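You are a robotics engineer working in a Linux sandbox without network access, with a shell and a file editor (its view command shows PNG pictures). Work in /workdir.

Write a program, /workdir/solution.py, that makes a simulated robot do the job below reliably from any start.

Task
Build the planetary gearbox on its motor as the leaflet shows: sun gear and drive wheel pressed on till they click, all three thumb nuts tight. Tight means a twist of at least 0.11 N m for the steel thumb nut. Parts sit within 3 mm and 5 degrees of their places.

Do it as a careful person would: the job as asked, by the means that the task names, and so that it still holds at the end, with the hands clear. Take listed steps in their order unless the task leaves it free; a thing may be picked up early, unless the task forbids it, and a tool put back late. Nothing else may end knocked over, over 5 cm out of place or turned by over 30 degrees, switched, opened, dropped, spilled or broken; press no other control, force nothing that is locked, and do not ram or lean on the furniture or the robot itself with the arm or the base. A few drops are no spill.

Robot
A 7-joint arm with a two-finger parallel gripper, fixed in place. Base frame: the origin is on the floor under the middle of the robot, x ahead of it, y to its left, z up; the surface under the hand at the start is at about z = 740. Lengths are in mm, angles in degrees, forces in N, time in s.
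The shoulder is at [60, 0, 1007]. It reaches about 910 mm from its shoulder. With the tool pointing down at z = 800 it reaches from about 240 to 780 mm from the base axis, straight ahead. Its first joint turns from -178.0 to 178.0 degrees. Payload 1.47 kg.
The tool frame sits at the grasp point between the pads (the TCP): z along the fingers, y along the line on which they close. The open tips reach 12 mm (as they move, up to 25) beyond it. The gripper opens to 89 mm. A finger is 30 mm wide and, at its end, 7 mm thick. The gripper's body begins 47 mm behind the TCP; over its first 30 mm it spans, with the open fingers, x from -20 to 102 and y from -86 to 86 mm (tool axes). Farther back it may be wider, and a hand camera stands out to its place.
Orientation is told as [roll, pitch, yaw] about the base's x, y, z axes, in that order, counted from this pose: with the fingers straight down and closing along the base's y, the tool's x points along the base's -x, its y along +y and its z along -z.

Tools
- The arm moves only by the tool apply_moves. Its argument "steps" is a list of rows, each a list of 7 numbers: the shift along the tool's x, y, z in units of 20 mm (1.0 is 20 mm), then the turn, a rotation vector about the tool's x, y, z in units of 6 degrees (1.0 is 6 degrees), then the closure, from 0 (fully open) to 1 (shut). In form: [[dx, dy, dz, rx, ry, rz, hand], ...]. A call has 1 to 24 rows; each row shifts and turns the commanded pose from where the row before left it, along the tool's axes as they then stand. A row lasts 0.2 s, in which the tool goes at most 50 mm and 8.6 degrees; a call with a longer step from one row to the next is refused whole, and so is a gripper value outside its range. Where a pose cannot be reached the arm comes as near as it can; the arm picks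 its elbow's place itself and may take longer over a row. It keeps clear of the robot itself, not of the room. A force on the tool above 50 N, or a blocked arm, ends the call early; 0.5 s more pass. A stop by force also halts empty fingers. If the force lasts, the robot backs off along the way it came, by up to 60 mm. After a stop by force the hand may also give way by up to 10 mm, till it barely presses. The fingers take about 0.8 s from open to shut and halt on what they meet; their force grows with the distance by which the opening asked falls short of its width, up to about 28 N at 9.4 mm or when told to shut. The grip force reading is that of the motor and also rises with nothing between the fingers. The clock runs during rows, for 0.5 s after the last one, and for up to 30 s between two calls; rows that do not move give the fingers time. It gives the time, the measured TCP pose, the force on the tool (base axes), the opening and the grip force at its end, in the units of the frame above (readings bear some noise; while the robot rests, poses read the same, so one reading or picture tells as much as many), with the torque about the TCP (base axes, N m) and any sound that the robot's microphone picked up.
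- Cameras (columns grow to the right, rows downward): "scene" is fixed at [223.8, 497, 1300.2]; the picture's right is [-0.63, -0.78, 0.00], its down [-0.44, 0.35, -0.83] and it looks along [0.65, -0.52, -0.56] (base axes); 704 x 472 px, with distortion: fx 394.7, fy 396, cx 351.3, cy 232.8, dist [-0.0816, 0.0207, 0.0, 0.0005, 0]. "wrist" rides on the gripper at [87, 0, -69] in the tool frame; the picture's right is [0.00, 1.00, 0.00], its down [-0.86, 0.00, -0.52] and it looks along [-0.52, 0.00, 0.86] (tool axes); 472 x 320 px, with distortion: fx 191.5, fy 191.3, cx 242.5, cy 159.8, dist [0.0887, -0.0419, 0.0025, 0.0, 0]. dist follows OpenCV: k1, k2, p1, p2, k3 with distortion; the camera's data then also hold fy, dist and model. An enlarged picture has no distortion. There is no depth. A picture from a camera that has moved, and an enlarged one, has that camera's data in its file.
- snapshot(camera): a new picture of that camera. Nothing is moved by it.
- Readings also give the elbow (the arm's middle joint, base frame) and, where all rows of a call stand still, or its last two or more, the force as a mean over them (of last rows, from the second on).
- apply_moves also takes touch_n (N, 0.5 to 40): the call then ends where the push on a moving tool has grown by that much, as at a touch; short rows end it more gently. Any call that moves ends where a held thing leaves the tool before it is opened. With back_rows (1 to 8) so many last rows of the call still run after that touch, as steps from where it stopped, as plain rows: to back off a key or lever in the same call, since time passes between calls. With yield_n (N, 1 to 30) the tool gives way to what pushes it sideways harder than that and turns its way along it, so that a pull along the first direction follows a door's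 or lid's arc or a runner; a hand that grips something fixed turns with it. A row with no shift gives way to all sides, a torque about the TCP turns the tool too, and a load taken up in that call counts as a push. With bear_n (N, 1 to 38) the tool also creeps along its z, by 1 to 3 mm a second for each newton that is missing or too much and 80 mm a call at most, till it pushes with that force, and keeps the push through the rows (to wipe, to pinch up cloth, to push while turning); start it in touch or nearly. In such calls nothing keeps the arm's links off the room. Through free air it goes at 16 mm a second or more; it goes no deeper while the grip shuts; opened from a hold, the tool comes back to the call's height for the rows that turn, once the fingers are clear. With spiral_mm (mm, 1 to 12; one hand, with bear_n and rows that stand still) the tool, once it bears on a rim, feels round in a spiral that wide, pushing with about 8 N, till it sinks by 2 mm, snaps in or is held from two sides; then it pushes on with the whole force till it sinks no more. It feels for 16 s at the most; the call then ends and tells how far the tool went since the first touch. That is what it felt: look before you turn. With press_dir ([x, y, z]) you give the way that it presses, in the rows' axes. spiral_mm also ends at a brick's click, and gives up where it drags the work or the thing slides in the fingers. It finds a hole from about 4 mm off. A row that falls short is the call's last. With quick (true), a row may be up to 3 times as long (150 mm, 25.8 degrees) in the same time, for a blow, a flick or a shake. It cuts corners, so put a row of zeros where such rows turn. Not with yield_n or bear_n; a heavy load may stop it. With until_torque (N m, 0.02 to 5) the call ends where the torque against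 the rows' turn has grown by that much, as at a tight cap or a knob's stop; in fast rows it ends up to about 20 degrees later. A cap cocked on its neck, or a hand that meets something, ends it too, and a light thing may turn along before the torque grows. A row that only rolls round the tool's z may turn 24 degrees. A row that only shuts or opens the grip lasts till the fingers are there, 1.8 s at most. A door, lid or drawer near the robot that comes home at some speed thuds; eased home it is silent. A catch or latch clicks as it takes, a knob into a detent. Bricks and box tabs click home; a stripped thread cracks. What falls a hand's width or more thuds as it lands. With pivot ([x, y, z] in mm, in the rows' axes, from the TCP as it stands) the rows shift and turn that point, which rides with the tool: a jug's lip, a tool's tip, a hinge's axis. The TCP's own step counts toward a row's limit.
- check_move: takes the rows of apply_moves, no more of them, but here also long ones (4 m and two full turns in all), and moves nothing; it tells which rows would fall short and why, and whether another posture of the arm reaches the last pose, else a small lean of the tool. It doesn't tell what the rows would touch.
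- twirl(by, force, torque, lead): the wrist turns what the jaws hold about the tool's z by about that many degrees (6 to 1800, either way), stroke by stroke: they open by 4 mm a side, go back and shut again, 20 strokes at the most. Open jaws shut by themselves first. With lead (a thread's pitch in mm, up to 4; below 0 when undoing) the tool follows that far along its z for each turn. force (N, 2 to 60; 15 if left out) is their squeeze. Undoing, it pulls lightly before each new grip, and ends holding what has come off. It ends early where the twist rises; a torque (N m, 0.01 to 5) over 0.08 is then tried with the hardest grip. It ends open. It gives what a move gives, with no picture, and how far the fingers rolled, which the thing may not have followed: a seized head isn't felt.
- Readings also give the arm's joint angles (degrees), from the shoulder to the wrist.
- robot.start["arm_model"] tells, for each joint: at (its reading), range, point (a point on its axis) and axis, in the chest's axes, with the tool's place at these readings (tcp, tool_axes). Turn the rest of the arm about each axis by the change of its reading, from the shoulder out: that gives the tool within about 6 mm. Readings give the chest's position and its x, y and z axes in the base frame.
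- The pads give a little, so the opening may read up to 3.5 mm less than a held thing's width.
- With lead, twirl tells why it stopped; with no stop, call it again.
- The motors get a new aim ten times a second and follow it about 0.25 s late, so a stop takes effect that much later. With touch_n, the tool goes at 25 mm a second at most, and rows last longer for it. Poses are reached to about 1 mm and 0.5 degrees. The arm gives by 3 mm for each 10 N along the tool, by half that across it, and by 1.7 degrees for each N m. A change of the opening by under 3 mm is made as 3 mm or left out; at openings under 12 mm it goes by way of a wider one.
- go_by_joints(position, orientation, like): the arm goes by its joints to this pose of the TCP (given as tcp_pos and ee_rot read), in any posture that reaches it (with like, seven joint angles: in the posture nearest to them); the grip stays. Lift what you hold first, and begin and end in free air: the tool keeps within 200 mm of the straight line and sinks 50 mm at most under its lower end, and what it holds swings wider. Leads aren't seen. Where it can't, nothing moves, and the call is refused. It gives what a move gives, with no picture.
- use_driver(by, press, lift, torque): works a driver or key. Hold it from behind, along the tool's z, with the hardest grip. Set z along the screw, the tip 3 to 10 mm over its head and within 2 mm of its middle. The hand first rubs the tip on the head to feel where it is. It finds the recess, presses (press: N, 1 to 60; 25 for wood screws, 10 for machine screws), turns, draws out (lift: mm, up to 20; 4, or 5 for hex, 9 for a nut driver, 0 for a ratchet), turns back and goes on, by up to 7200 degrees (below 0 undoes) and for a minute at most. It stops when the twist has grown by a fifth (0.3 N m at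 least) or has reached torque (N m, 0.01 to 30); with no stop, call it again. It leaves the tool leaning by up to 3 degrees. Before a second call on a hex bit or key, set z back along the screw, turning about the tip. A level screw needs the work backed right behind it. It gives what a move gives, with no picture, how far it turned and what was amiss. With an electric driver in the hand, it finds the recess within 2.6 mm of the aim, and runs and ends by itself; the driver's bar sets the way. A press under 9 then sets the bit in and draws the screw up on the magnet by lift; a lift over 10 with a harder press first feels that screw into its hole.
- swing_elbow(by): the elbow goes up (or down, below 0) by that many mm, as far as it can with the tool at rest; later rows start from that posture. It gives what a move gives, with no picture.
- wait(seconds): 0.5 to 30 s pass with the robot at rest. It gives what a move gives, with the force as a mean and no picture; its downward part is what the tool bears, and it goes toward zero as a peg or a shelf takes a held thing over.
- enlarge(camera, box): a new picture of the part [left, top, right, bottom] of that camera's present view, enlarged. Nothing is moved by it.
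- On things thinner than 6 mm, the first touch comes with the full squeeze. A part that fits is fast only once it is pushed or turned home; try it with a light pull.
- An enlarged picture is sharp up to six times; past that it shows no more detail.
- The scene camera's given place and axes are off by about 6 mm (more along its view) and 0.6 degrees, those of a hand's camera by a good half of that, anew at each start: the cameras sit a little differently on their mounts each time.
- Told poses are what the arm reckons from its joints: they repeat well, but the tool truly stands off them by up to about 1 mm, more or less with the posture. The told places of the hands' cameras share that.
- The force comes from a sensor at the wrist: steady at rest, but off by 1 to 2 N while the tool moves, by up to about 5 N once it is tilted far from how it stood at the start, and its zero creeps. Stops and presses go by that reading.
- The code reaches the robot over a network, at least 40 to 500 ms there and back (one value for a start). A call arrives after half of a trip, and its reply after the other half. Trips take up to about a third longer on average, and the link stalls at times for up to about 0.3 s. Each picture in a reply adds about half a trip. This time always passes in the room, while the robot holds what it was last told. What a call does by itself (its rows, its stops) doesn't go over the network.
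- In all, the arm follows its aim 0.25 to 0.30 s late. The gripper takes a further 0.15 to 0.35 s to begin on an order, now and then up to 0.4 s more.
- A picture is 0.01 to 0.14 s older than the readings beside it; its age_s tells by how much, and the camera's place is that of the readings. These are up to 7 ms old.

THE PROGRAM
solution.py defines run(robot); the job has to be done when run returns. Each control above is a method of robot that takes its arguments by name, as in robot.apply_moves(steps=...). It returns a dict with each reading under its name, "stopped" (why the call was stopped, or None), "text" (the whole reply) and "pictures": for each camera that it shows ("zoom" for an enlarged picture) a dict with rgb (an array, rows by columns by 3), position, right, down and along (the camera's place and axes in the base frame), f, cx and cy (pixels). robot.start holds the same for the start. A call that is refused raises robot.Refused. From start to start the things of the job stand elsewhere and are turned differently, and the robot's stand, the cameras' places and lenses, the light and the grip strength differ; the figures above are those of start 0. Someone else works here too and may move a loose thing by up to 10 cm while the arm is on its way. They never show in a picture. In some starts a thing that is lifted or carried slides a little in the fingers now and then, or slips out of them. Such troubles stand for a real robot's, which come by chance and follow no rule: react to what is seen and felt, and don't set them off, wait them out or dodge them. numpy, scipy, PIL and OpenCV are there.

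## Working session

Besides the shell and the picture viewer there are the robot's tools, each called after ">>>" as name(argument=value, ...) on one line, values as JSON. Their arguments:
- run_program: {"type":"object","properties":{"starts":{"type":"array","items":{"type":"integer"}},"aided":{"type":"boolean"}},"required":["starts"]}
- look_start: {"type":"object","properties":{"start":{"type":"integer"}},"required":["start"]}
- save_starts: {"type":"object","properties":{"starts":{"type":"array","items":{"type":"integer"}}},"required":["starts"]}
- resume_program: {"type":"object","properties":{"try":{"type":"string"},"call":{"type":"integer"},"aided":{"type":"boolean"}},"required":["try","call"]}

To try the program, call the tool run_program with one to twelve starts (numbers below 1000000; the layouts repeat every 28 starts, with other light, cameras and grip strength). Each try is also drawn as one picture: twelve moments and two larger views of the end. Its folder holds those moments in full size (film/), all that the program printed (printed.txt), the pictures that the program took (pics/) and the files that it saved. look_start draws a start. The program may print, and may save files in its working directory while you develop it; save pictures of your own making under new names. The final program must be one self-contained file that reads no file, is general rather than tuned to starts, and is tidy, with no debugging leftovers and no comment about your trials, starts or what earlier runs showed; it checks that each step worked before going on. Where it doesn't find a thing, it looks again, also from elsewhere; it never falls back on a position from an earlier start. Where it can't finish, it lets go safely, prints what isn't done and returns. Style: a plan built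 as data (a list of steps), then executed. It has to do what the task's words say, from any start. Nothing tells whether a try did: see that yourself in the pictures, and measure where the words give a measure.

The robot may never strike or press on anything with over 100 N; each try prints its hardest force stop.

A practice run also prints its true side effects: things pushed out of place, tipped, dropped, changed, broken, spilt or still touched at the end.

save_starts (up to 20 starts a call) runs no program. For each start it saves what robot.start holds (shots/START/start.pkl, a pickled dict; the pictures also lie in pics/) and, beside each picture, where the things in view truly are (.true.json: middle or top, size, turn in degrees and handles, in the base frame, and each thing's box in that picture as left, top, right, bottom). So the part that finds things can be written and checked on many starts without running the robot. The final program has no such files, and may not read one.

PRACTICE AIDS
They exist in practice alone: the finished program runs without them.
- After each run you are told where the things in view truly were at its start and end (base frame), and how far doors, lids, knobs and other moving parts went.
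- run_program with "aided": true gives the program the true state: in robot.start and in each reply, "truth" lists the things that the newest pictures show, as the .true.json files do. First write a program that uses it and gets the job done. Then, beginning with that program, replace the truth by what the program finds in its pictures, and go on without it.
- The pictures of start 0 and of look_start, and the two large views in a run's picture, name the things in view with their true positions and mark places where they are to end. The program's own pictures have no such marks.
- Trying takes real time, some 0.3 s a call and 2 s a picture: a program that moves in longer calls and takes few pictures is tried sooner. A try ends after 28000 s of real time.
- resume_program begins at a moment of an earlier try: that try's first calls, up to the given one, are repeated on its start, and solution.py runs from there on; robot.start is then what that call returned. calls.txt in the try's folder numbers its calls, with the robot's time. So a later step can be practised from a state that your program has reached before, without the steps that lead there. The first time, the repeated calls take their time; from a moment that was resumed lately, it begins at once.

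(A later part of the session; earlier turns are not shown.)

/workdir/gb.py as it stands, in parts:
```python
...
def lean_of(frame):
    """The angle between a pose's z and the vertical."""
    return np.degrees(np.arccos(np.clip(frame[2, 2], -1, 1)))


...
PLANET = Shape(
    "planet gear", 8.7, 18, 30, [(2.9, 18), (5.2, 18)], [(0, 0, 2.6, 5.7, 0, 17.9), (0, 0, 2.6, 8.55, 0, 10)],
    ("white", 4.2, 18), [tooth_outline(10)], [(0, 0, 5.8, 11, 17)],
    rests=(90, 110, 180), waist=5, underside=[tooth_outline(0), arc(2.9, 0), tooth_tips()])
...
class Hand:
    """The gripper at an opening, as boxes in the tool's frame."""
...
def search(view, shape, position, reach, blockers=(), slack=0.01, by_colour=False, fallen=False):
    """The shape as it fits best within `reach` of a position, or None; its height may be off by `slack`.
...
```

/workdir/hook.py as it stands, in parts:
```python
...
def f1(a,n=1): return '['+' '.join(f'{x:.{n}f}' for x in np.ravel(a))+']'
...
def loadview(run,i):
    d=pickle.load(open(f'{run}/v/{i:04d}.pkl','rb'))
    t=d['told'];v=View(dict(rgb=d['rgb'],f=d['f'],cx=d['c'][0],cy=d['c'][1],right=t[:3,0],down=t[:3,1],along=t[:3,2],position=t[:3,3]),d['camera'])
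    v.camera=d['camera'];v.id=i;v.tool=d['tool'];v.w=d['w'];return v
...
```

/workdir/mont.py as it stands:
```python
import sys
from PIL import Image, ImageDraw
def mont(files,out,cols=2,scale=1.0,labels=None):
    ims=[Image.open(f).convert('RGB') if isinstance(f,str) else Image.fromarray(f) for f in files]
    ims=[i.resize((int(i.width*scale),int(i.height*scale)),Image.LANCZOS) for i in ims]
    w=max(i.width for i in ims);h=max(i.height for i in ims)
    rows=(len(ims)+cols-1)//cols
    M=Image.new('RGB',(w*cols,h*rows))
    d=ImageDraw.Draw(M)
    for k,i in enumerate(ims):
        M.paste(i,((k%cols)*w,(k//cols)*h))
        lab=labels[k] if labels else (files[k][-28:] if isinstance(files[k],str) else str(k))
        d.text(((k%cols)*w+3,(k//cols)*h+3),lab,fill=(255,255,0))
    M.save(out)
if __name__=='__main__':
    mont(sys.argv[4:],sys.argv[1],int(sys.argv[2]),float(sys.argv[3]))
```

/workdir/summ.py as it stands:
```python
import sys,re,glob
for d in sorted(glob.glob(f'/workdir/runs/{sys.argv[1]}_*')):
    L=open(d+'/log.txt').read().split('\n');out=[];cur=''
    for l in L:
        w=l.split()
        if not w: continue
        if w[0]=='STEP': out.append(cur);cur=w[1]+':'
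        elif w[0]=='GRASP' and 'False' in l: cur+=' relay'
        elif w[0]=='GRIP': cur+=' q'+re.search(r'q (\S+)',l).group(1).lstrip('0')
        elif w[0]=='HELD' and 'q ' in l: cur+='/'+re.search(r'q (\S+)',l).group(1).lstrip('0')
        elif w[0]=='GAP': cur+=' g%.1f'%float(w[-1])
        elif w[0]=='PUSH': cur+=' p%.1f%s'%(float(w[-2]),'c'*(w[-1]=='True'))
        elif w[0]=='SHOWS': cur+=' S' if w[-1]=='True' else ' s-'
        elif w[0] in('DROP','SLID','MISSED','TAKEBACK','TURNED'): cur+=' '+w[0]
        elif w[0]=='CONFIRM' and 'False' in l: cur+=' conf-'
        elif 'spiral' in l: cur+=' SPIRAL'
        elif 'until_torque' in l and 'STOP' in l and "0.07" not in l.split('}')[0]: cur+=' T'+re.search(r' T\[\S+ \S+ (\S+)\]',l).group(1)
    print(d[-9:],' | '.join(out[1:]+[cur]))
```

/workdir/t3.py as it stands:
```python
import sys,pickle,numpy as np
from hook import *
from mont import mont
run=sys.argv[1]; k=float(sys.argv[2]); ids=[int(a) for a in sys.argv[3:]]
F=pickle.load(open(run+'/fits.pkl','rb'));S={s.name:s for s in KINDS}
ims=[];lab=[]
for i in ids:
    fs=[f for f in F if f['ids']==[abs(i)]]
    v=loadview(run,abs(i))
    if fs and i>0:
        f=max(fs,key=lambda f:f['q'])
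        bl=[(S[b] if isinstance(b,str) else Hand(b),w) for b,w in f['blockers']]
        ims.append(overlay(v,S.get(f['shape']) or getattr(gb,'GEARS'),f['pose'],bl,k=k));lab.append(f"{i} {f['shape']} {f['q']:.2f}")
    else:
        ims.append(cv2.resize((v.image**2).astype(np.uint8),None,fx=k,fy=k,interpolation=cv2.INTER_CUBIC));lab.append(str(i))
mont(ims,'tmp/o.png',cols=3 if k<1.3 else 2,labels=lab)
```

```bash
cd /workdir; python3 summ.py 020 | sed -E 's/ T-?0\.[0-9]+//g; s/ \| /|/g' | cut -c1-520
```

```text
_start167 0: relay q.95/.84 g0.4 S|1: q.95/.97 g1.2 p-0.4c|2: q.83/.80 g-0.3 S|3: q.82 DROP q.80/.64 g-0.5 S|4: q.85/.85 g-0.4 S|5: relay q.76/.70 g0.3 S|6: q.94/.87 g-0.5 S|7: q.69/.49 g0.9 S|8: q.93/.95 g2.4 p-0.2|9: q.83 DROP q.82/.94 g6.5 S|10: relay q.83/.84 g6.2 S|11: q.89/.93 g6.5 S|12: q.90/.88 g1.4 p0.0c
_start168 0: q.95/.88 g0.0 S|1: q.93/.98 g8.6 SPIRAL p-0.3c|2: q.82/.80 g-0.4 S|3: q.86/.81 g-0.4 S|4: q.84/.61 g20.9 SPIRAL S|5: q.79/.71 g0.2 S|6: q.92/.94 g-0.2 S|7: q.72/.67 g0.5 S|8: q.99/.97 g2.8 p-0.1|9: q.90/.87 g6.5 S|10: q.90/.92 g6.2 S|11: q.91/.88 g6.5 S|12: relay q.92/.85 g1.4 p0.0c
_start169 0: conf- q.95/.90 g0.4 S|1: q.98/.98 g9.4 SPIRAL p-0.3c|2: q.81/.81 g0.0 S|3: q.85/.83 g-0.1 S|4: q.84/.65 g-0.0 S|5: q.77/.70 g41.7 SPIRAL S|6: q.96/.85 g0.1 S|7: q.71/.64 g0.4 S|8: q.98/.96 g3.3 p-0.2|9: q.77/.84 g6.8 S|10: q.88/.89 g6.5 S|11: q.92/.89 g6.3 S|12: q.95/.84 g1.6 p-0.1c
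_start170 0: q.78/.88 g0.3 S|1: q.99/.99 g1.3 p-0.6c|2: q.83/.68 g-0.1 S|3: q.83/.83 g-0.4 S|4: relay q.91/.72 g-0.3 S|5: q.79/.69 g0.6 S|6: q.91/.87 g-0.3 S|7: q.62/.60 g0.4 S|8: q.98/.95 g2.4 p-0.6|9: q.94/.88 g7.1 S|10: relay q.88/.91 g6.7 S|11: q.95/.90 g6.8 S|12: q.89/.87 g1.8 p-0.2c
_start171 0: q.97/.94 g-0.1 S|1: q.98/.97 g1.1 p-0.5c|2: q.87/.94 g-0.2 S|3: q.89/.77 SLID q.89/.91 g-1.2 S|4: relay q.87/.80 g-0.5 S|5: q.73/.29 SLID q.75/.71 g0.2 S|6: relay q.94/.94 g-0.1 S|7: relay relay q.73/.66 g0.4 S|8: q1.00/.96 g2.8 p-0.5|9: q.88/.92 g6.9 S|10: relay q.94/.92 g6.3 S|11: q.90/.84 g6.3 S|12: q.87/.86 g1.2 p-0.1c
_start172 0: relay relay q.88/.88 g0.3 S|1: q.98/.98 g8.7 SPIRAL p-0.6c|2: conf- q.71/.89 g-0.2 S|3: q.86/.85 g-0.3 S|4: q.86/.71 g-0.3 S|5: q.79/.67 g0.2 S|6: q.96/.87 g-0.6 S|7: q.68/.71 g0.2 S|8: q.99/.96 g3.2 p-0.7|9: q.86/.84 g6.4 S|10: q.98/.91 g6.0 S|11: q.92/.85 g6.6 S|12: q.95/.90 g1.0 p0.1c
_start173 0: q.84/.83 g-0.2 S|1: q.97/.99 g1.0 p-0.7c|2: conf- q.81/.91 g-0.5 S|3: q.82/.83 g-0.7 S|4: q.80/.70 g-0.8 S|5: q.83/.71 g0.5 S|6: q.95/.89 g-0.6 S|7: q.75/.67 g0.6 S|8: q.97/.99 g2.8 p-0.6|9: q.88/.93 g6.3 S|10: q.91/.92 g6.4 S|11: q.75/.71 g6.6 S|12: q.92/.89 g1.3 p-0.1c
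_start174 0: q.95/.97 g2.4 SPIRAL S|1: q.92/.97 g1.3 p-0.4c|2: relay q.76/.79 g-0.4 S|3: relay q.86/.87 g-0.6 S|4: relay q.74/.78 g-0.8 S|5: q.68/.63 g40.3 SPIRAL S|6: relay q.87/.78 g-1.0 S|7: q.73/.59 g12.5 SPIRAL S|8: q1.00/.97 g2.3 p-0.3|9: q.90/.92 g6.2 S|10: q.89/.89 g6.2 S|11: q.88/.94 g6.2 S|12: q.92/.88 g1.2 p0.0c
_start175 0: q.95/.87 g0.2 S|1: relay q.99 DROP q.97/.98 g1.2 p-0.6c|2: relay q.84/.87 g-0.1 S|3: q.75/.61 g-0.2 S|4: q.80/.87 g-0.2 S|5: q.78/.71 g0.8 S|6: q.91/.50 SLID q.93/.79 g-0.1 S|7: relay q.73/.74 g12.3 SPIRAL S|8: q.95/.98 g2.9 p-0.6|9: q.84 DROP q.79/.84 g6.5 S|10: conf-
_start176 0: q.82/.79 g0.4 S|1: q.92/.95 g1.2 p-0.4c|2: q.86/.91 g-0.2 S|3: q.87/.88 g-0.2 S|4: q.71/.73 g7.5 SPIRAL S|5: q.76/.61 g10.1 SPIRAL S|6: q.95/.88 g-0.3 S|7: q.75/.74 g0.4 S|8: relay q.99/.95 g2.7 p-0.6|9: q.91/.89 g6.5 S|10: q.82/.89 g6.5 S|11: q.94/.88 g6.3 S|12: q.93/.92 g1.6 p0.2c
_start177 0: q.77/.87 g2.4 SPIRAL S|1: q.97/.94 g1.2 p-0.3c|2: relay q.92/.88 g-0.5 S|3: MISSED q.80 DROP relay conf- relay conf- relay conf- relay conf- relay conf- relay conf- relay conf- relay conf- relay conf- relay conf- relay conf- relay conf- relay conf- relay conf- relay conf- relay conf-
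_start178 0: relay conf- q.90/.82 g0.5 S|1: q.96/.95 g0.9 p-0.5c|2: q.81/.96 g-0.2 S|3: q.88/.81 g-0.1 S|4: q.82/.71 g0.1 S|5: q.71/.70 g0.3 S|6: q.82/.91 g-0.0 S|7: q.70/.66 g0.5 S|8: q.94/.99 g3.7 SPIRAL p-0.5|9: q.90/.92 g6.8 S|10: q.86/.72 g7.0 S|11: relay q.87/.86 g6.5 S|12: q.96/.89 g1.6 p-0.1c
```

```bash
cd /workdir && awk '/^DROP steel/,0' runs/020_start175/log.txt | cut -c1-220 | head -40; echo ======; awk '/^STEP 3 /,0' runs/020_start177/log.txt | cut -c1-200 | head -60
```

```text
DROP steel thumb nut from motor 116 z 79
TRUTH scene [('steel thumb nut', [699.0, 357.0, 748.0], -138.0, 0), ('steel thumb nut', [539.0, 108.0, 748.0], 79.0, 180), ('steel thumb nut', [703.0, 196.0, 748.0], -42.0, 0)]
#354 t647 mv2  P[559.9 127.3 819.4] R[0.4 -0.1 114.2] F[0.1 0.0 0.2] T[0.02 0.00 0.00] w21.9 g0.1 J3 6  
#355 t649 mv5  P[559.8 127.1 864.5] R[0.4 -0.1 114.2] F[0.5 -0.1 0.1] T[0.01 0.05 -0.01] w21.9 g0.1 J3 6  
#356 t653 mv18  P[511.9 115.3 930.4] R[0.1 14.7 -165.7] F[0.9 -0.1 -0.0] T[0.02 0.11 0.00] w88.8 g0.2 J3 6  
   search steel thumb nut v[363] [539.08 108.59 736.01] yaw 0.0 lean 0 q 0.57 s 10
   search steel thumb nut v[364] [609.35 93.90 740.69] yaw -0.0 lean 0 q 0.27 s -34
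   search steel thumb nut v[365] [677.24 93.21 740.39] yaw -0.0 lean 0 q 0.13 s -63
   search steel thumb nut v[366] [610.59 18.13 740.45] yaw 0.0 lean 0 q 0.13 s -63
GRASP steel thumb nut True tilt 0 swing 0 wrist -2
#367 t664 mv13  P[701.5 196.9 819.7] R[-0.1 0.0 -165.1] F[0.6 -0.2 0.2] T[0.02 0.08 0.00] w26.4 g0.0 J3 6  
   search steel thumb nut v[368] [703.42 196.67 740.32] yaw 0.0 lean 0 q 0.85 s 59
CONFIRM steel thumb nut True True [703.4 196.7 748.5] lean 0 to -159 true [703.0, 196.0, 748.0] 0 -42.0
#369 t670 mv11 {'touch_n': 4} P[703.2 196.7 775.9] R[-0.1 0.0 -165.1] F[0.3 0.2 0.1] T[-0.03 0.03 0.00] w26.4 g0.0 J3 6  
#370 t672 mv2 {'touch_n': 4} P[703.4 196.7 775.1] R[-0.1 0.0 -165.1] F[0.4 0.0 0.3] T[-0.01 0.05 0.00] w26.4 g0.0 J3 6  
#371 t674 mv2  P[703.5 196.7 775.1] R[0.1 -0.5 -165.1] F[0.3 -0.1 0.2] T[-0.02 0.05 -0.01] w16.8 g21.4 J3 6  
   fit steel thumb nut v[372] [703.35 196.61 740.32] yaw 0.0 lean 0 q 0.79 s 37 d[-0.07 -0.07 -0.00] 0.0
GRIP steel thumb nut [0.20 0.04 34.40] q 0.79 true [-0.4 -0.6 -0.9] tilt 0
#373 t679 mv17  P[682.6 50.8 892.0] R[0.0 -0.7 -179.3] F[0.1 -0.0 0.0] T[0.01 0.02 0.00] w16.8 g22.1 J3 2  
   fit steel thumb nut v[374] [682.41 51.11 857.25] yaw -14.1 lean 1 q 0.84 s 43 d[-0.03 0.01 -0.00] 0.0
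HELD steel thumb nut [0.18 0.03 34.40] q 0.84 true [-0.4 0.2 -0.8] tilt 0
   fit gearbox cover v[375] [646.94 50.43 816.92] yaw -0.1 lean 0 q 0.75 s 52 d[0.47 -0.25 -0.00] -0.7
#376 t682 mv3  P[682.4 50.2 871.9] R[0.0 -0.5 179.5] F[0.3 0.0 0.0] T[-0.01 0.04 -0.01] w16.8 g21.9 J3 2  
#377 t684 mv8 {'touch_n': 5} P[682.7 50.5 862.9] R[0.0 -0.5 179.6] F[0.4 0.2 0.5] T[-0.03 0.03 0.02] w16.8 g21.8 J3 2 STOP row 8: touch 
GAP steel thumb nut 6.48
#378 t687 mv9 {'until_torque': 0.07} P[682.5 50.5 862.4] R[0.0 0.6 34.7] F[0.1 0.2 0.3] T[0.01 0.02 0.01] w16.8 g22.2 J3 -25  
#379 t689 mv1  P[682.5 50.5 862.5] R[0.0 0.6 34.7] F[0.2 0.0 0.3] T[0.01 0.03 -0.01] w21.9 g0.0 J3 -25  
#380 t692 mv14  P[682.6 50.1 862.5] R[-0.4 0.0 -25.5] F[0.4 0.1 0.2] T[-0.02 0.05 -0.02] w21.9 g0.0 J3 29  
#381 t694 mv1  P[682.6 50.3 862.8] R[0.1 -0.3 -25.6] F[0.6 0.3 0.2] T[0.01 0.00 -0.01] w16.8 g22.0 J3 29  
#382 t698 mv15 {'until_torque': 0.07} P[682.7 50.7 861.7] R[-0.1 0.0 34.2] F[1.0 3.0 0.1] T[-0.04 -0.03 -0.02] w16.8 g22.0 J3 -25  
#383 t700 mv1  P[682.5 49.4 862.2] R[-0.1 0.0 34.7] F[1.0 1.1 -0.9] T[-0.04 0.02 -0.01] w21.9 g0.1 J3 -25  
#384 t703 mv14  P[682.3 49.7 862.2] R[-0.1 -0.1 -25.2] F[0.4 0.1 0.2] T[-0.01 0.04 -0.01] w21.9 g0.0 J3 29  
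#385 t705 mv1  P[682.4 50.3 862.7] R[0.0 -0.1 -25.3] F[1.0 0.7 0.1] T[0.01 0.05 -0.01] w16.8 g22.1 J3 29  
#386 t709 mv15 {'until_torque': 0.07} P[682.3 50.6 861.4] R[-0.1 -0.1 34.6] F[-0.6 1.0 0.5] T[0.05 0.09 -0.02] w16.8 g21.7 J3 -25  
#387 t710 mv1  P[682.6 49.6 861.6] R[0.0 0.0 34.6] F[0.1 0.5 0.2] T[0.02 0.06 -0.01] w21.6 g0.0 J3 -25  
#388 t714 mv14  P[682.0 49.9 860.7] R[-0.3 -0.1 -25.5] F[0.2 0.0 -0.4] T[0.00 0.02 -0.01] w21.6 g0.0 J3 29  
#389 t716 mv1  P[682.7 50.5 861.5] R[-0.2 -0.2 -25.6] F[0.8 0.5 0.3] T[0.03 0.02 -0.02] w16.8 g22.1 J3 29  
#390 t721 mv15 {'until_torque': 0.07} P[682.6 50.5 860.1] R[0.0 0.1 34.5] F[1.6 2.1 0.2] T[0.02 -0.01 0.01] w16.8 g21.3 J3 -26  
#391 t722 mv1  P[682.9 50.2 860.4] R[0.0 0.1 34.3] F[0.4 0.8 0.1] T[0.00 0.03 -0.01] w21.9 g0.1 J3 -26  
#392 t726 mv14  P[682.0 49.9 860.7] R[-0.2 -0.2 -25.4] F[0.4 -0.1 0.3] T[0.00 0.05 -0.01] w21.9 g0.1 J3 29  
======
STEP 3 planet gear
   fit planet carrier v[127] [596.69 48.74 787.43] yaw 122.2 lean 0 q 0.81 s 120 d[0.11 -0.24 0.00] -0.2
   fit sun gear v[128] [596.57 48.98 791.92] yaw -90.5 lean 0 q 0.91 s 144 d[-0.06 0.02 0.00] -0.2
GRASP planet gear True tilt 0 swing 0 wrist 2
#129 t227 mv22  P[471.3 119.6 821.2] R[-0.1 0.0 -162.1] F[-0.4 0.0 0.1] T[0.00 -0.06 -0.03] w21.2 g0.0 J3 -4  
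   search planet gear v[130] [470.22 119.18 739.62] yaw 17.9 lean 0 q 0.90 s 132
CONFIRM planet gear True True [470.2 119.2 748.6] lean 0 to -139 true [471.0, 120.0, 749.0] 0 -42.0
#131 t231 mv11 {'touch_n': 4} P[472.5 120.0 775.2] R[-0.1 0.0 -162.1] F[-0.3 -0.2 0.3] T[0.02 -0.05 -0.03] w21.2 g0.0 J3 -4  
#132 t233 mv2  P[472.5 119.9 775.2] R[-0.1 0.0 -162.1] F[-0.2 -0.2 0.2] T[0.01 -0.04 -0.03] w0.0 g20.5 J3 -4  
#133 t234 mv2  P[472.5 119.9 775.2] R[-0.1 0.0 -162.1] F[-0.2 -0.2 0.2] T[0.05 -0.03 -0.03] w22.0 g0.1 J3 -4  
#134 t236 mv5  P[472.8 119.5 820.1] R[-0.1 0.0 -162.1] F[-0.4 -0.2 0.0] T[0.02 -0.06 -0.02] w22.0 g0.0 J3 -4  
MISSED planet gear
#135 t239 mv10  P[421.4 105.3 929.3] R[-0.2 14.8 -163.9] F[-0.3 -0.1 0.3] T[0.00 -0.05 -0.03] w88.7 g0.0 J3 -5  
   search planet gear v[142] [410.91 51.32 739.91] yaw 16.7 lean 0 q 0.88 s 130
   search steel thumb nut v[143] [525.91 125.59 738.97] yaw 0.0 lean 0 q 0.28 s -33
   search steel thumb nut v[142] [410.74 52.27 740.28] yaw -0.0 lean 0 q 0.22 s -48
   search steel thumb nut v[144] [558.13 92.33 739.64] yaw 0.0 lean 0 q 0.34 s -27
   search steel thumb nut v[145] [558.19 11.45 739.57] yaw 0.0 lean 0 q 0.16 s -57
   search drive wheel v[146] [315.30 211.53 739.31] yaw 0.0 lean 0 q 0.15 s -64
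GRASP planet gear True tilt 0 swing 0 wrist -2
#147 t250 mv11  P[413.0 50.9 820.3] R[0.0 0.0 -173.3] F[0.0 -0.1 0.1] T[0.01 0.00 -0.02] w21.6 g0.1 J3 -9  
   search planet gear v[148] [411.08 51.32 739.62] yaw 16.8 lean 0 q 0.87 s 118
CONFIRM planet gear True True [411.1 51.3 748.6] lean 0 to -142 true [412.0, 53.0, 749.0] 0 -43.0
#149 t253 mv11 {'touch_n': 4} P[412.3 52.9 776.6] R[0.0 0.0 -173.2] F[-0.2 -0.1 0.3] T[0.01 -0.02 -0.02] w21.6 g0.1 J3 -8  
#150 t254 mv2 {'touch_n': 4} P[412.5 53.0 775.7] R[0.0 0.0 -173.3] F[-0.2 -0.3 0.3] T[0.04 -0.03 -0.02] w21.6 g0.1 J3 -8  
#151 t256 mv2  P[412.4 53.0 775.8] R[0.1 0.0 -173.3] F[-0.2 -0.4 0.4] T[0.04 -0.03 -0.02] w10.8 g28.2 J3 -8  
   fit planet gear v[152] [410.85 52.65 739.62] yaw 16.6 lean 0 q 0.80 s 47 d[-0.06 -0.09 -0.00] -0.2
GRIP planet gear [-1.61 0.06 36.14] q 0.80 true [0.2 1.3 0.3] tilt 1
#153 t262 mv24  P[582.2 38.5 876.9] R[-0.3 -0.1 -109.8] F[-0.6 -0.1 0.2] T[0.01 -0.09 -0.03] w0.0 g22.4 J3 -5 STOP row 24: the held thing left the tool {'heard': 'thud'}
DROP planet gear from motor 18 z 137
TRUTH scene [('planet gear', [589.0, 63.0, 801.0], 21.0, 0), ('planet gear', [543.0, 43.0, 749.0], 16.0, 0), ('planet gear', [526.0, 125.0, 749.0], -7.0, 0)]
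#155 t264 mv2  P[582.2 38.5 876.6] R[-0.2 -0.1 -109.8] F[-0.3 -0.2 0.1] T[0.01 -0.04 -0.02] w16.0 g0.0 J3 -5  
#156 t266 mv5  P[581.4 38.6 922.2] R[-0.2 0.0 -109.8] F[0.0 -0.1 0.1] T[0.01 0.01 -0.02] w16.0 g0.1 J3 -5  
#157 t270 mv14  P[532.6 35.2 929.3] R[0.0 15.1 -175.8] F[-0.1 -0.3 0.1] T[0.05 0.01 -0.02] w88.7 g0.0 J3 -5  
   search planet gear v[164] [542.66 41.95 741.68] yaw 15.9 lean 0 q 0.85 s 130
   search planet gear v[165] [688.07 79.23 740.43] yaw 23.4 lean 0 q 0.16 s -119
GRASP planet gear False tilt 42 swing 0 wrist 1
#166 t279 mv12  P[537.5 41.4 821.9] R[-0.1 41.8 -174.3] F[0.0 -0.2 0.0] T[0.01 -0.01 -0.01] w21.2 g0.1 J3 -11  
   search planet gear v[167] [542.55 41.80 757.52] yaw 165.6 lean 180 q 0.83 s 125
CONFIRM planet gear False True [542.6 41.8 748.5] lean 180 to -154 true [543.0, 43.0, 749.0] 0 16.0
GRASP planet gear False tilt -22 swing 84 wrist 154
#168 t302 mv24  P[528.7 46.2 924.9] R[0.1 -15.9 -34.4] F[0.0 0.2 -0.1] T[-0.03 -0.02 -0.03] w27.2 g0.0 J3 -77  
#169 t305 mv8  P[528.0 46.7 815.0] R[0.0 -22.1 -19.8] F[-0.5 -0.3 -0.3] T[0.01 -0.09 0.00] w27.2 g0.0 J3 -115  
   search planet gear v[170] [543.16 42.25 739.62] yaw 14.3 lean 0 q 0.84 s 110
CONFIRM planet gear False True [543.2 42.3 748.6] lean 0 to 150 true [543.0, 43.0, 749.0] 0 16.0
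GRASP planet gear False tilt 42 swing 0 wrist 4
#171 t321 mv8  P[527.9 47.1 999.7] R[0.0 -22.0 -19.8] F[-0.2 -0.2 -0.3] T[0.02 -0.06 -0.01] w21.2 g0.1 J3 -59  
#172 t325 go_by_joints  P[538.0 47.7 999.7] R[0.0 0.0 -174.4] F[-0.5 -0.3 0.0] T[0.04 -0.10 -0.02] w21.2 g0.0 J3 -10  
#173 t329 mv14  P[537.2 41.3 822.2] R[-0.1 42.0 -170.8] F[-0.2 -0.4 0.0] T[0.02 -0.04 0.00] w21.2 g0.1 J3 -55  
   search planet gear v[174] [542.81 41.62 757.52] yaw 165.6 lean 180 q 0.89 s 148
CONFIRM planet gear False True [542.8 41.6 748.5] lean 180 to -163 true [543.0, 43.0, 749.0] 0 16.0
GRASP planet gear False tilt -22 swing 84 wrist 154
#175 t346 mv7  P[536.7 41.1 1000.1] R[-0.2 42.0 -170.9] F[-0.1 -0.3 -0.5] T[0.04 -0.06 -0.01] w27.2 g0.0 J3 -16  
#176 t348 go_by_joints  P[538.1 41.1 999.4] R[0.3 0.2 -175.2] F[-0.3 0.2 0.1] T[-0.02 -0.06 -0.02] w27.2 g0.0 J3 -4  
#177 t354 mv24  P[528.0 46.9 897.4] R[-0.3 -22.0 -20.1] F[-0.4 0.2 0.0] T[-0.03 -0.06 -0.03] w27.2 g0.1 J3 -2  
#178 t356 mv4  P[528.1 46.8 814.2] R[0.1 -22.1 -19.9] F[-0.4 0.1 0.2] T[0.00 -0.04 -0.02] w27.2 g0.1 J3 -4  
   search planet gear v[179] [542.95 42.13 739.62] yaw 14.6 lean 0 q 0.80 s 99
CONFIRM planet gear False True [543.0 42.1 748.6] lean 0 to -98 true [543.0, 43.0, 749.0] 0 16.0
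GRASP planet gear False tilt 42 swing 0 wrist 5
#180 t376 mv24  P[536.9 41.8 924.7] R[0.1 35.5 -156.4] F[0.0 -0.1 -0.2] T[-0.01 -0.03 -0.03] w21.2 g0.0 J3 -0  
```

```bash
cd /workdir && awk '/^STEP 10 /,0' runs/020_start175/log.txt | cut -c1-200 | head -30; python3 t3.py runs/020_start177 1.0 164 167 170 174 -167 -174; cp tmp/o.png tmp/o1.png
```

```text
STEP 10 steel thumb nut
GRASP steel thumb nut True tilt 0 swing 0 wrist -5
#424 t809 mv14  P[480.2 156.4 820.2] R[0.1 0.1 -165.3] F[0.1 -0.1 0.2] T[0.01 -0.01 -0.01] w26.7 g0.0 J3 6  
   search steel thumb nut v[425] [465.31 146.85 745.68] yaw -96.0 lean 70 q 0.00 s -94
CONFIRM steel thumb nut False False [480.5 155.2 748.5] lean 0 to 0
#426 t814 mv10  P[434.5 137.2 930.8] R[-0.2 14.7 -159.7] F[0.8 -0.1 0.1] T[0.00 0.10 0.00] w88.8 g0.0 J3 5  
   search steel thumb nut v[433] [605.95 94.57 739.06] yaw 0.0 lean 0 q 0.22 s -48
   search steel thumb nut v[434] [605.89 14.52 740.67] yaw -0.0 lean 0 q 0.14 s -61
   search steel thumb nut v[435] [646.45 -10.90 748.57] yaw -133.7 lean 90 q 0.62 s 37
Traceback (most recent call last):
  File "solution.py", line 13, in run
    B.perform(st)
    ~~~~~~~~~^^^^
  File "/workdir/gb.py", line 1530, in perform
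    self.fetch(step)
    ~~~~~~~~~~^^^^^^
  File "/workdir/gb.py", line 1248, in fetch
    grasp = self.choose_grasp(step, part)
  File "/workdir/hook.py", line 93, in g
    r=f(self,*a,**k)
  File "/workdir/gb.py", line 1204, in choose_grasp
    raise Trouble(f"the {part.shape.name} lies where the hand cannot take it")
gb.Trouble: the steel thumb nut lies where the hand cannot take it

TRUTH scene [('planet carrier', [647.0, 50.0, 802.0], 31.0, 0), ('planet gear', [640.0, 63.0, 801.0], 46.0, 0), ('planet gear', [640.0, 37.0, 801.0], 164.0, 0), ('planet gear', [662.0, 50.0, 801.0], 1
TRUTH wrist [('ring gear', [643.0, 44.0, 802.0], 150.0, 0), ('output carrier', [647.0, 50.0, 828.0], -89.0, 0), ('gearbox cover', [655.0, 50.0, 824.0], -90.0, 0), ('output bearing', [647.0, 50.0, 829.
```

View /workdir/tmp/o1.png

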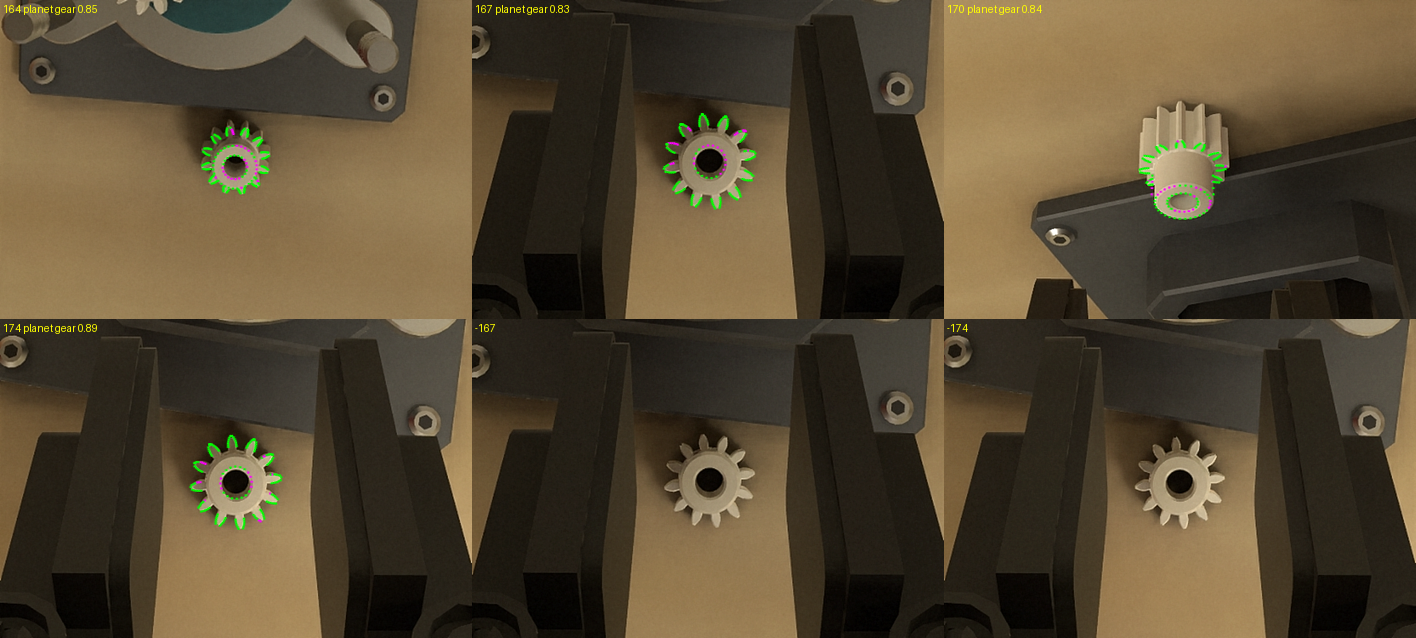

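```bash
cd /workdir && grep THING runs/020_start175/log.txt | grep nut; grep "search steel" runs/020_start175/log.txt | head -12 | cut -c1-120; python3 t3.py runs/020_start175 1.0 363 435 -435
python3 - <<'E'
from hook import *
import gb
for i in (167,174,170):
    v=loadview('runs/020_start177',i);bl=[(Hand(v.w),v.tool)]
    for f in (False,True):
        r=search(v,PLANET,(542.7,42,739.6),16,bl,fallen=f);print(i,f,f1(r.middle),lean_of(r.pose).round(),'%.2f %.0f'%(r.quality,r.support))
E
```

```text
THING steel thumb nut [479.8 156.8 740.3] 0.86
THING steel thumb nut [701.9 196.8 740.3] 0.85
THING steel thumb nut [480.5 155.2 740.3] 0.68
   search steel thumb nut v[14] [484.69 163.27 738.09] yaw 0.0 lean 0 q 0.86 s 62
   search steel thumb nut v[15] [617.08 10.23 739.84] yaw 0.0 lean 0 q 0.25 s -43
   search steel thumb nut v[13] [543.08 49.22 739.51] yaw 0.0 lean 0 q 0.22 s -48
   search steel thumb nut v[17] [615.68 91.54 739.75] yaw 0.0 lean 0 q 0.16 s -58
   search steel thumb nut v[32] [902.15 -20.59 738.84] yaw 0.0 lean 0 q 0.37 s -22
   search steel thumb nut v[33] [707.42 205.29 738.65] yaw 0.0 lean 0 q 0.85 s 60
   search steel thumb nut v[34] [784.68 -494.33 740.21] yaw -0.0 lean 0 q 0.32 s -31
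   search steel thumb nut v[35] [751.56 -63.23 739.66] yaw 0.0 lean 0 q 0.44 s -10
   search steel thumb nut v[36] [774.31 -117.39 739.94] yaw 0.0 lean 0 q 0.28 s -38
   search steel thumb nut v[37] [685.41 92.55 739.82] yaw 0.0 lean 0 q 0.30 s -35
   search steel thumb nut v[30] [819.68 38.94 739.51] yaw 0.0 lean 0 q 0.39 s -18
   search steel thumb nut v[38] [685.87 11.22 740.01] yaw 0.0 lean 0 q 0.26 s -41
167 False [542.0 41.7 748.6] 0.0 0.74 95
167 True [542.6 41.8 748.5] 180.0 0.83 125
174 False [542.3 41.5 748.6] 0.0 0.76 100
174 True [542.8 41.6 748.5] 180.0 0.89 148
170 False [543.2 42.2 748.6] 0.0 0.84 110
170 True [543.2 42.2 748.6] 0.0 0.84 110
```

View /workdir/tmp/o.png

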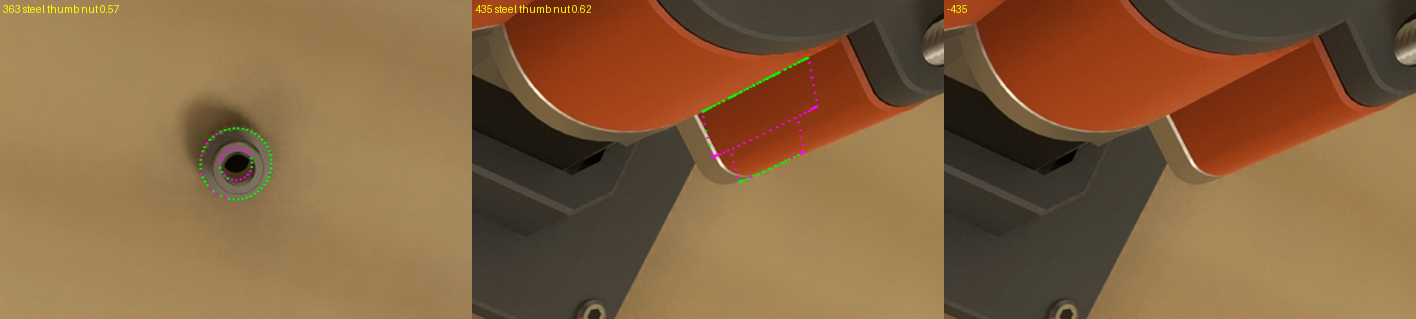

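```bash
cd /workdir && python3 - <<'E'
import glob,re,ast,numpy as np
for d in sorted(glob.glob('runs/0[12]*_start*')):
    try: L=open(d+'/log.txt').read().split('\n')
    except: continue
    if '017' in d: continue
    mot=[l for l in L if l.startswith('THING motor')]
    m=np.array([float(x) for x in re.search(r'\[(.*?)\]',mot[0]).group(1).split()]) if mot else np.zeros(3)
    for i,l in enumerate(L):
        if l.startswith('DROP'):
            j=max(k for k in range(i) if L[k].startswith('#') and 'snapshot' not in L[k])
            P=np.array([float(x) for x in re.search(r'P\[(.*?)\]',L[j]).group(1).split()])
            tr=[x for x in L[i:i+3] if x.startswith('TRUTH')]
            t=ast.literal_eval(tr[0].split(' ',2)[2]) if tr else []
            t=min(t,key=lambda x:np.linalg.norm(np.array(x[1])[:2]-P[:2])+100*(x[1][2]>790),default=None)
            print(d[5:],l[5:48],'|',t and ('r %.0f z %.0f tilt %d, %.0f from tool'%(np.linalg.norm(np.array(t[1])[:2]-m[:2]),t[1][2]-740,t[3],np.linalg.norm(np.array(t[1])[:2]-P[:2]))))
E
```

```text
014_start146 planet carrier [456.0 88.7 783.8] from moto | None
015_start141 ring gear [546.0 208.8 800.6] from motor 12 | None
015_start141 drive wheel [684.2 -223.6 784.9] from motor | None
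016_start155 planet gear [280.9 -395.2 785.6] from motor | None
016_start158 ring gear [643.6 82.7 784.2] from motor 132 | None
016_start159 output carrier [680.8 -10.8 784.9] from mot | None
016_start159 gearbox cover [702.0 -73.2 784.3] from moto | None
016_start159 output bearing [526.4 -140.5 783.8] from mo | None
016_start159 steel thumb nut [747.4 221.7 783.7] from mo | None
016_start163 planet gear [648.8 157.0 783.7] from motor  | None
016_start163 ring gear [526.0 23.2 784.4] from motor 124 | None
016_start163 steel thumb nut [654.0 161.4 784.4] from mo | None
020_start167 planet gear from motor 107 z 81 | r 110 z 9 tilt 0, 5 from tool
020_start167 steel thumb nut from motor 151 z 78 | r 160 z 8 tilt 0, 9 from tool
020_start175 sun gear from motor 15 z 130 | r 102 z 5 tilt 0, 91 from tool
020_start175 steel thumb nut from motor 116 z 79 | r 122 z 8 tilt 180, 29 from tool
020_start177 planet gear from motor 18 z 137 | r 54 z 9 tilt 0, 39 from tool
```

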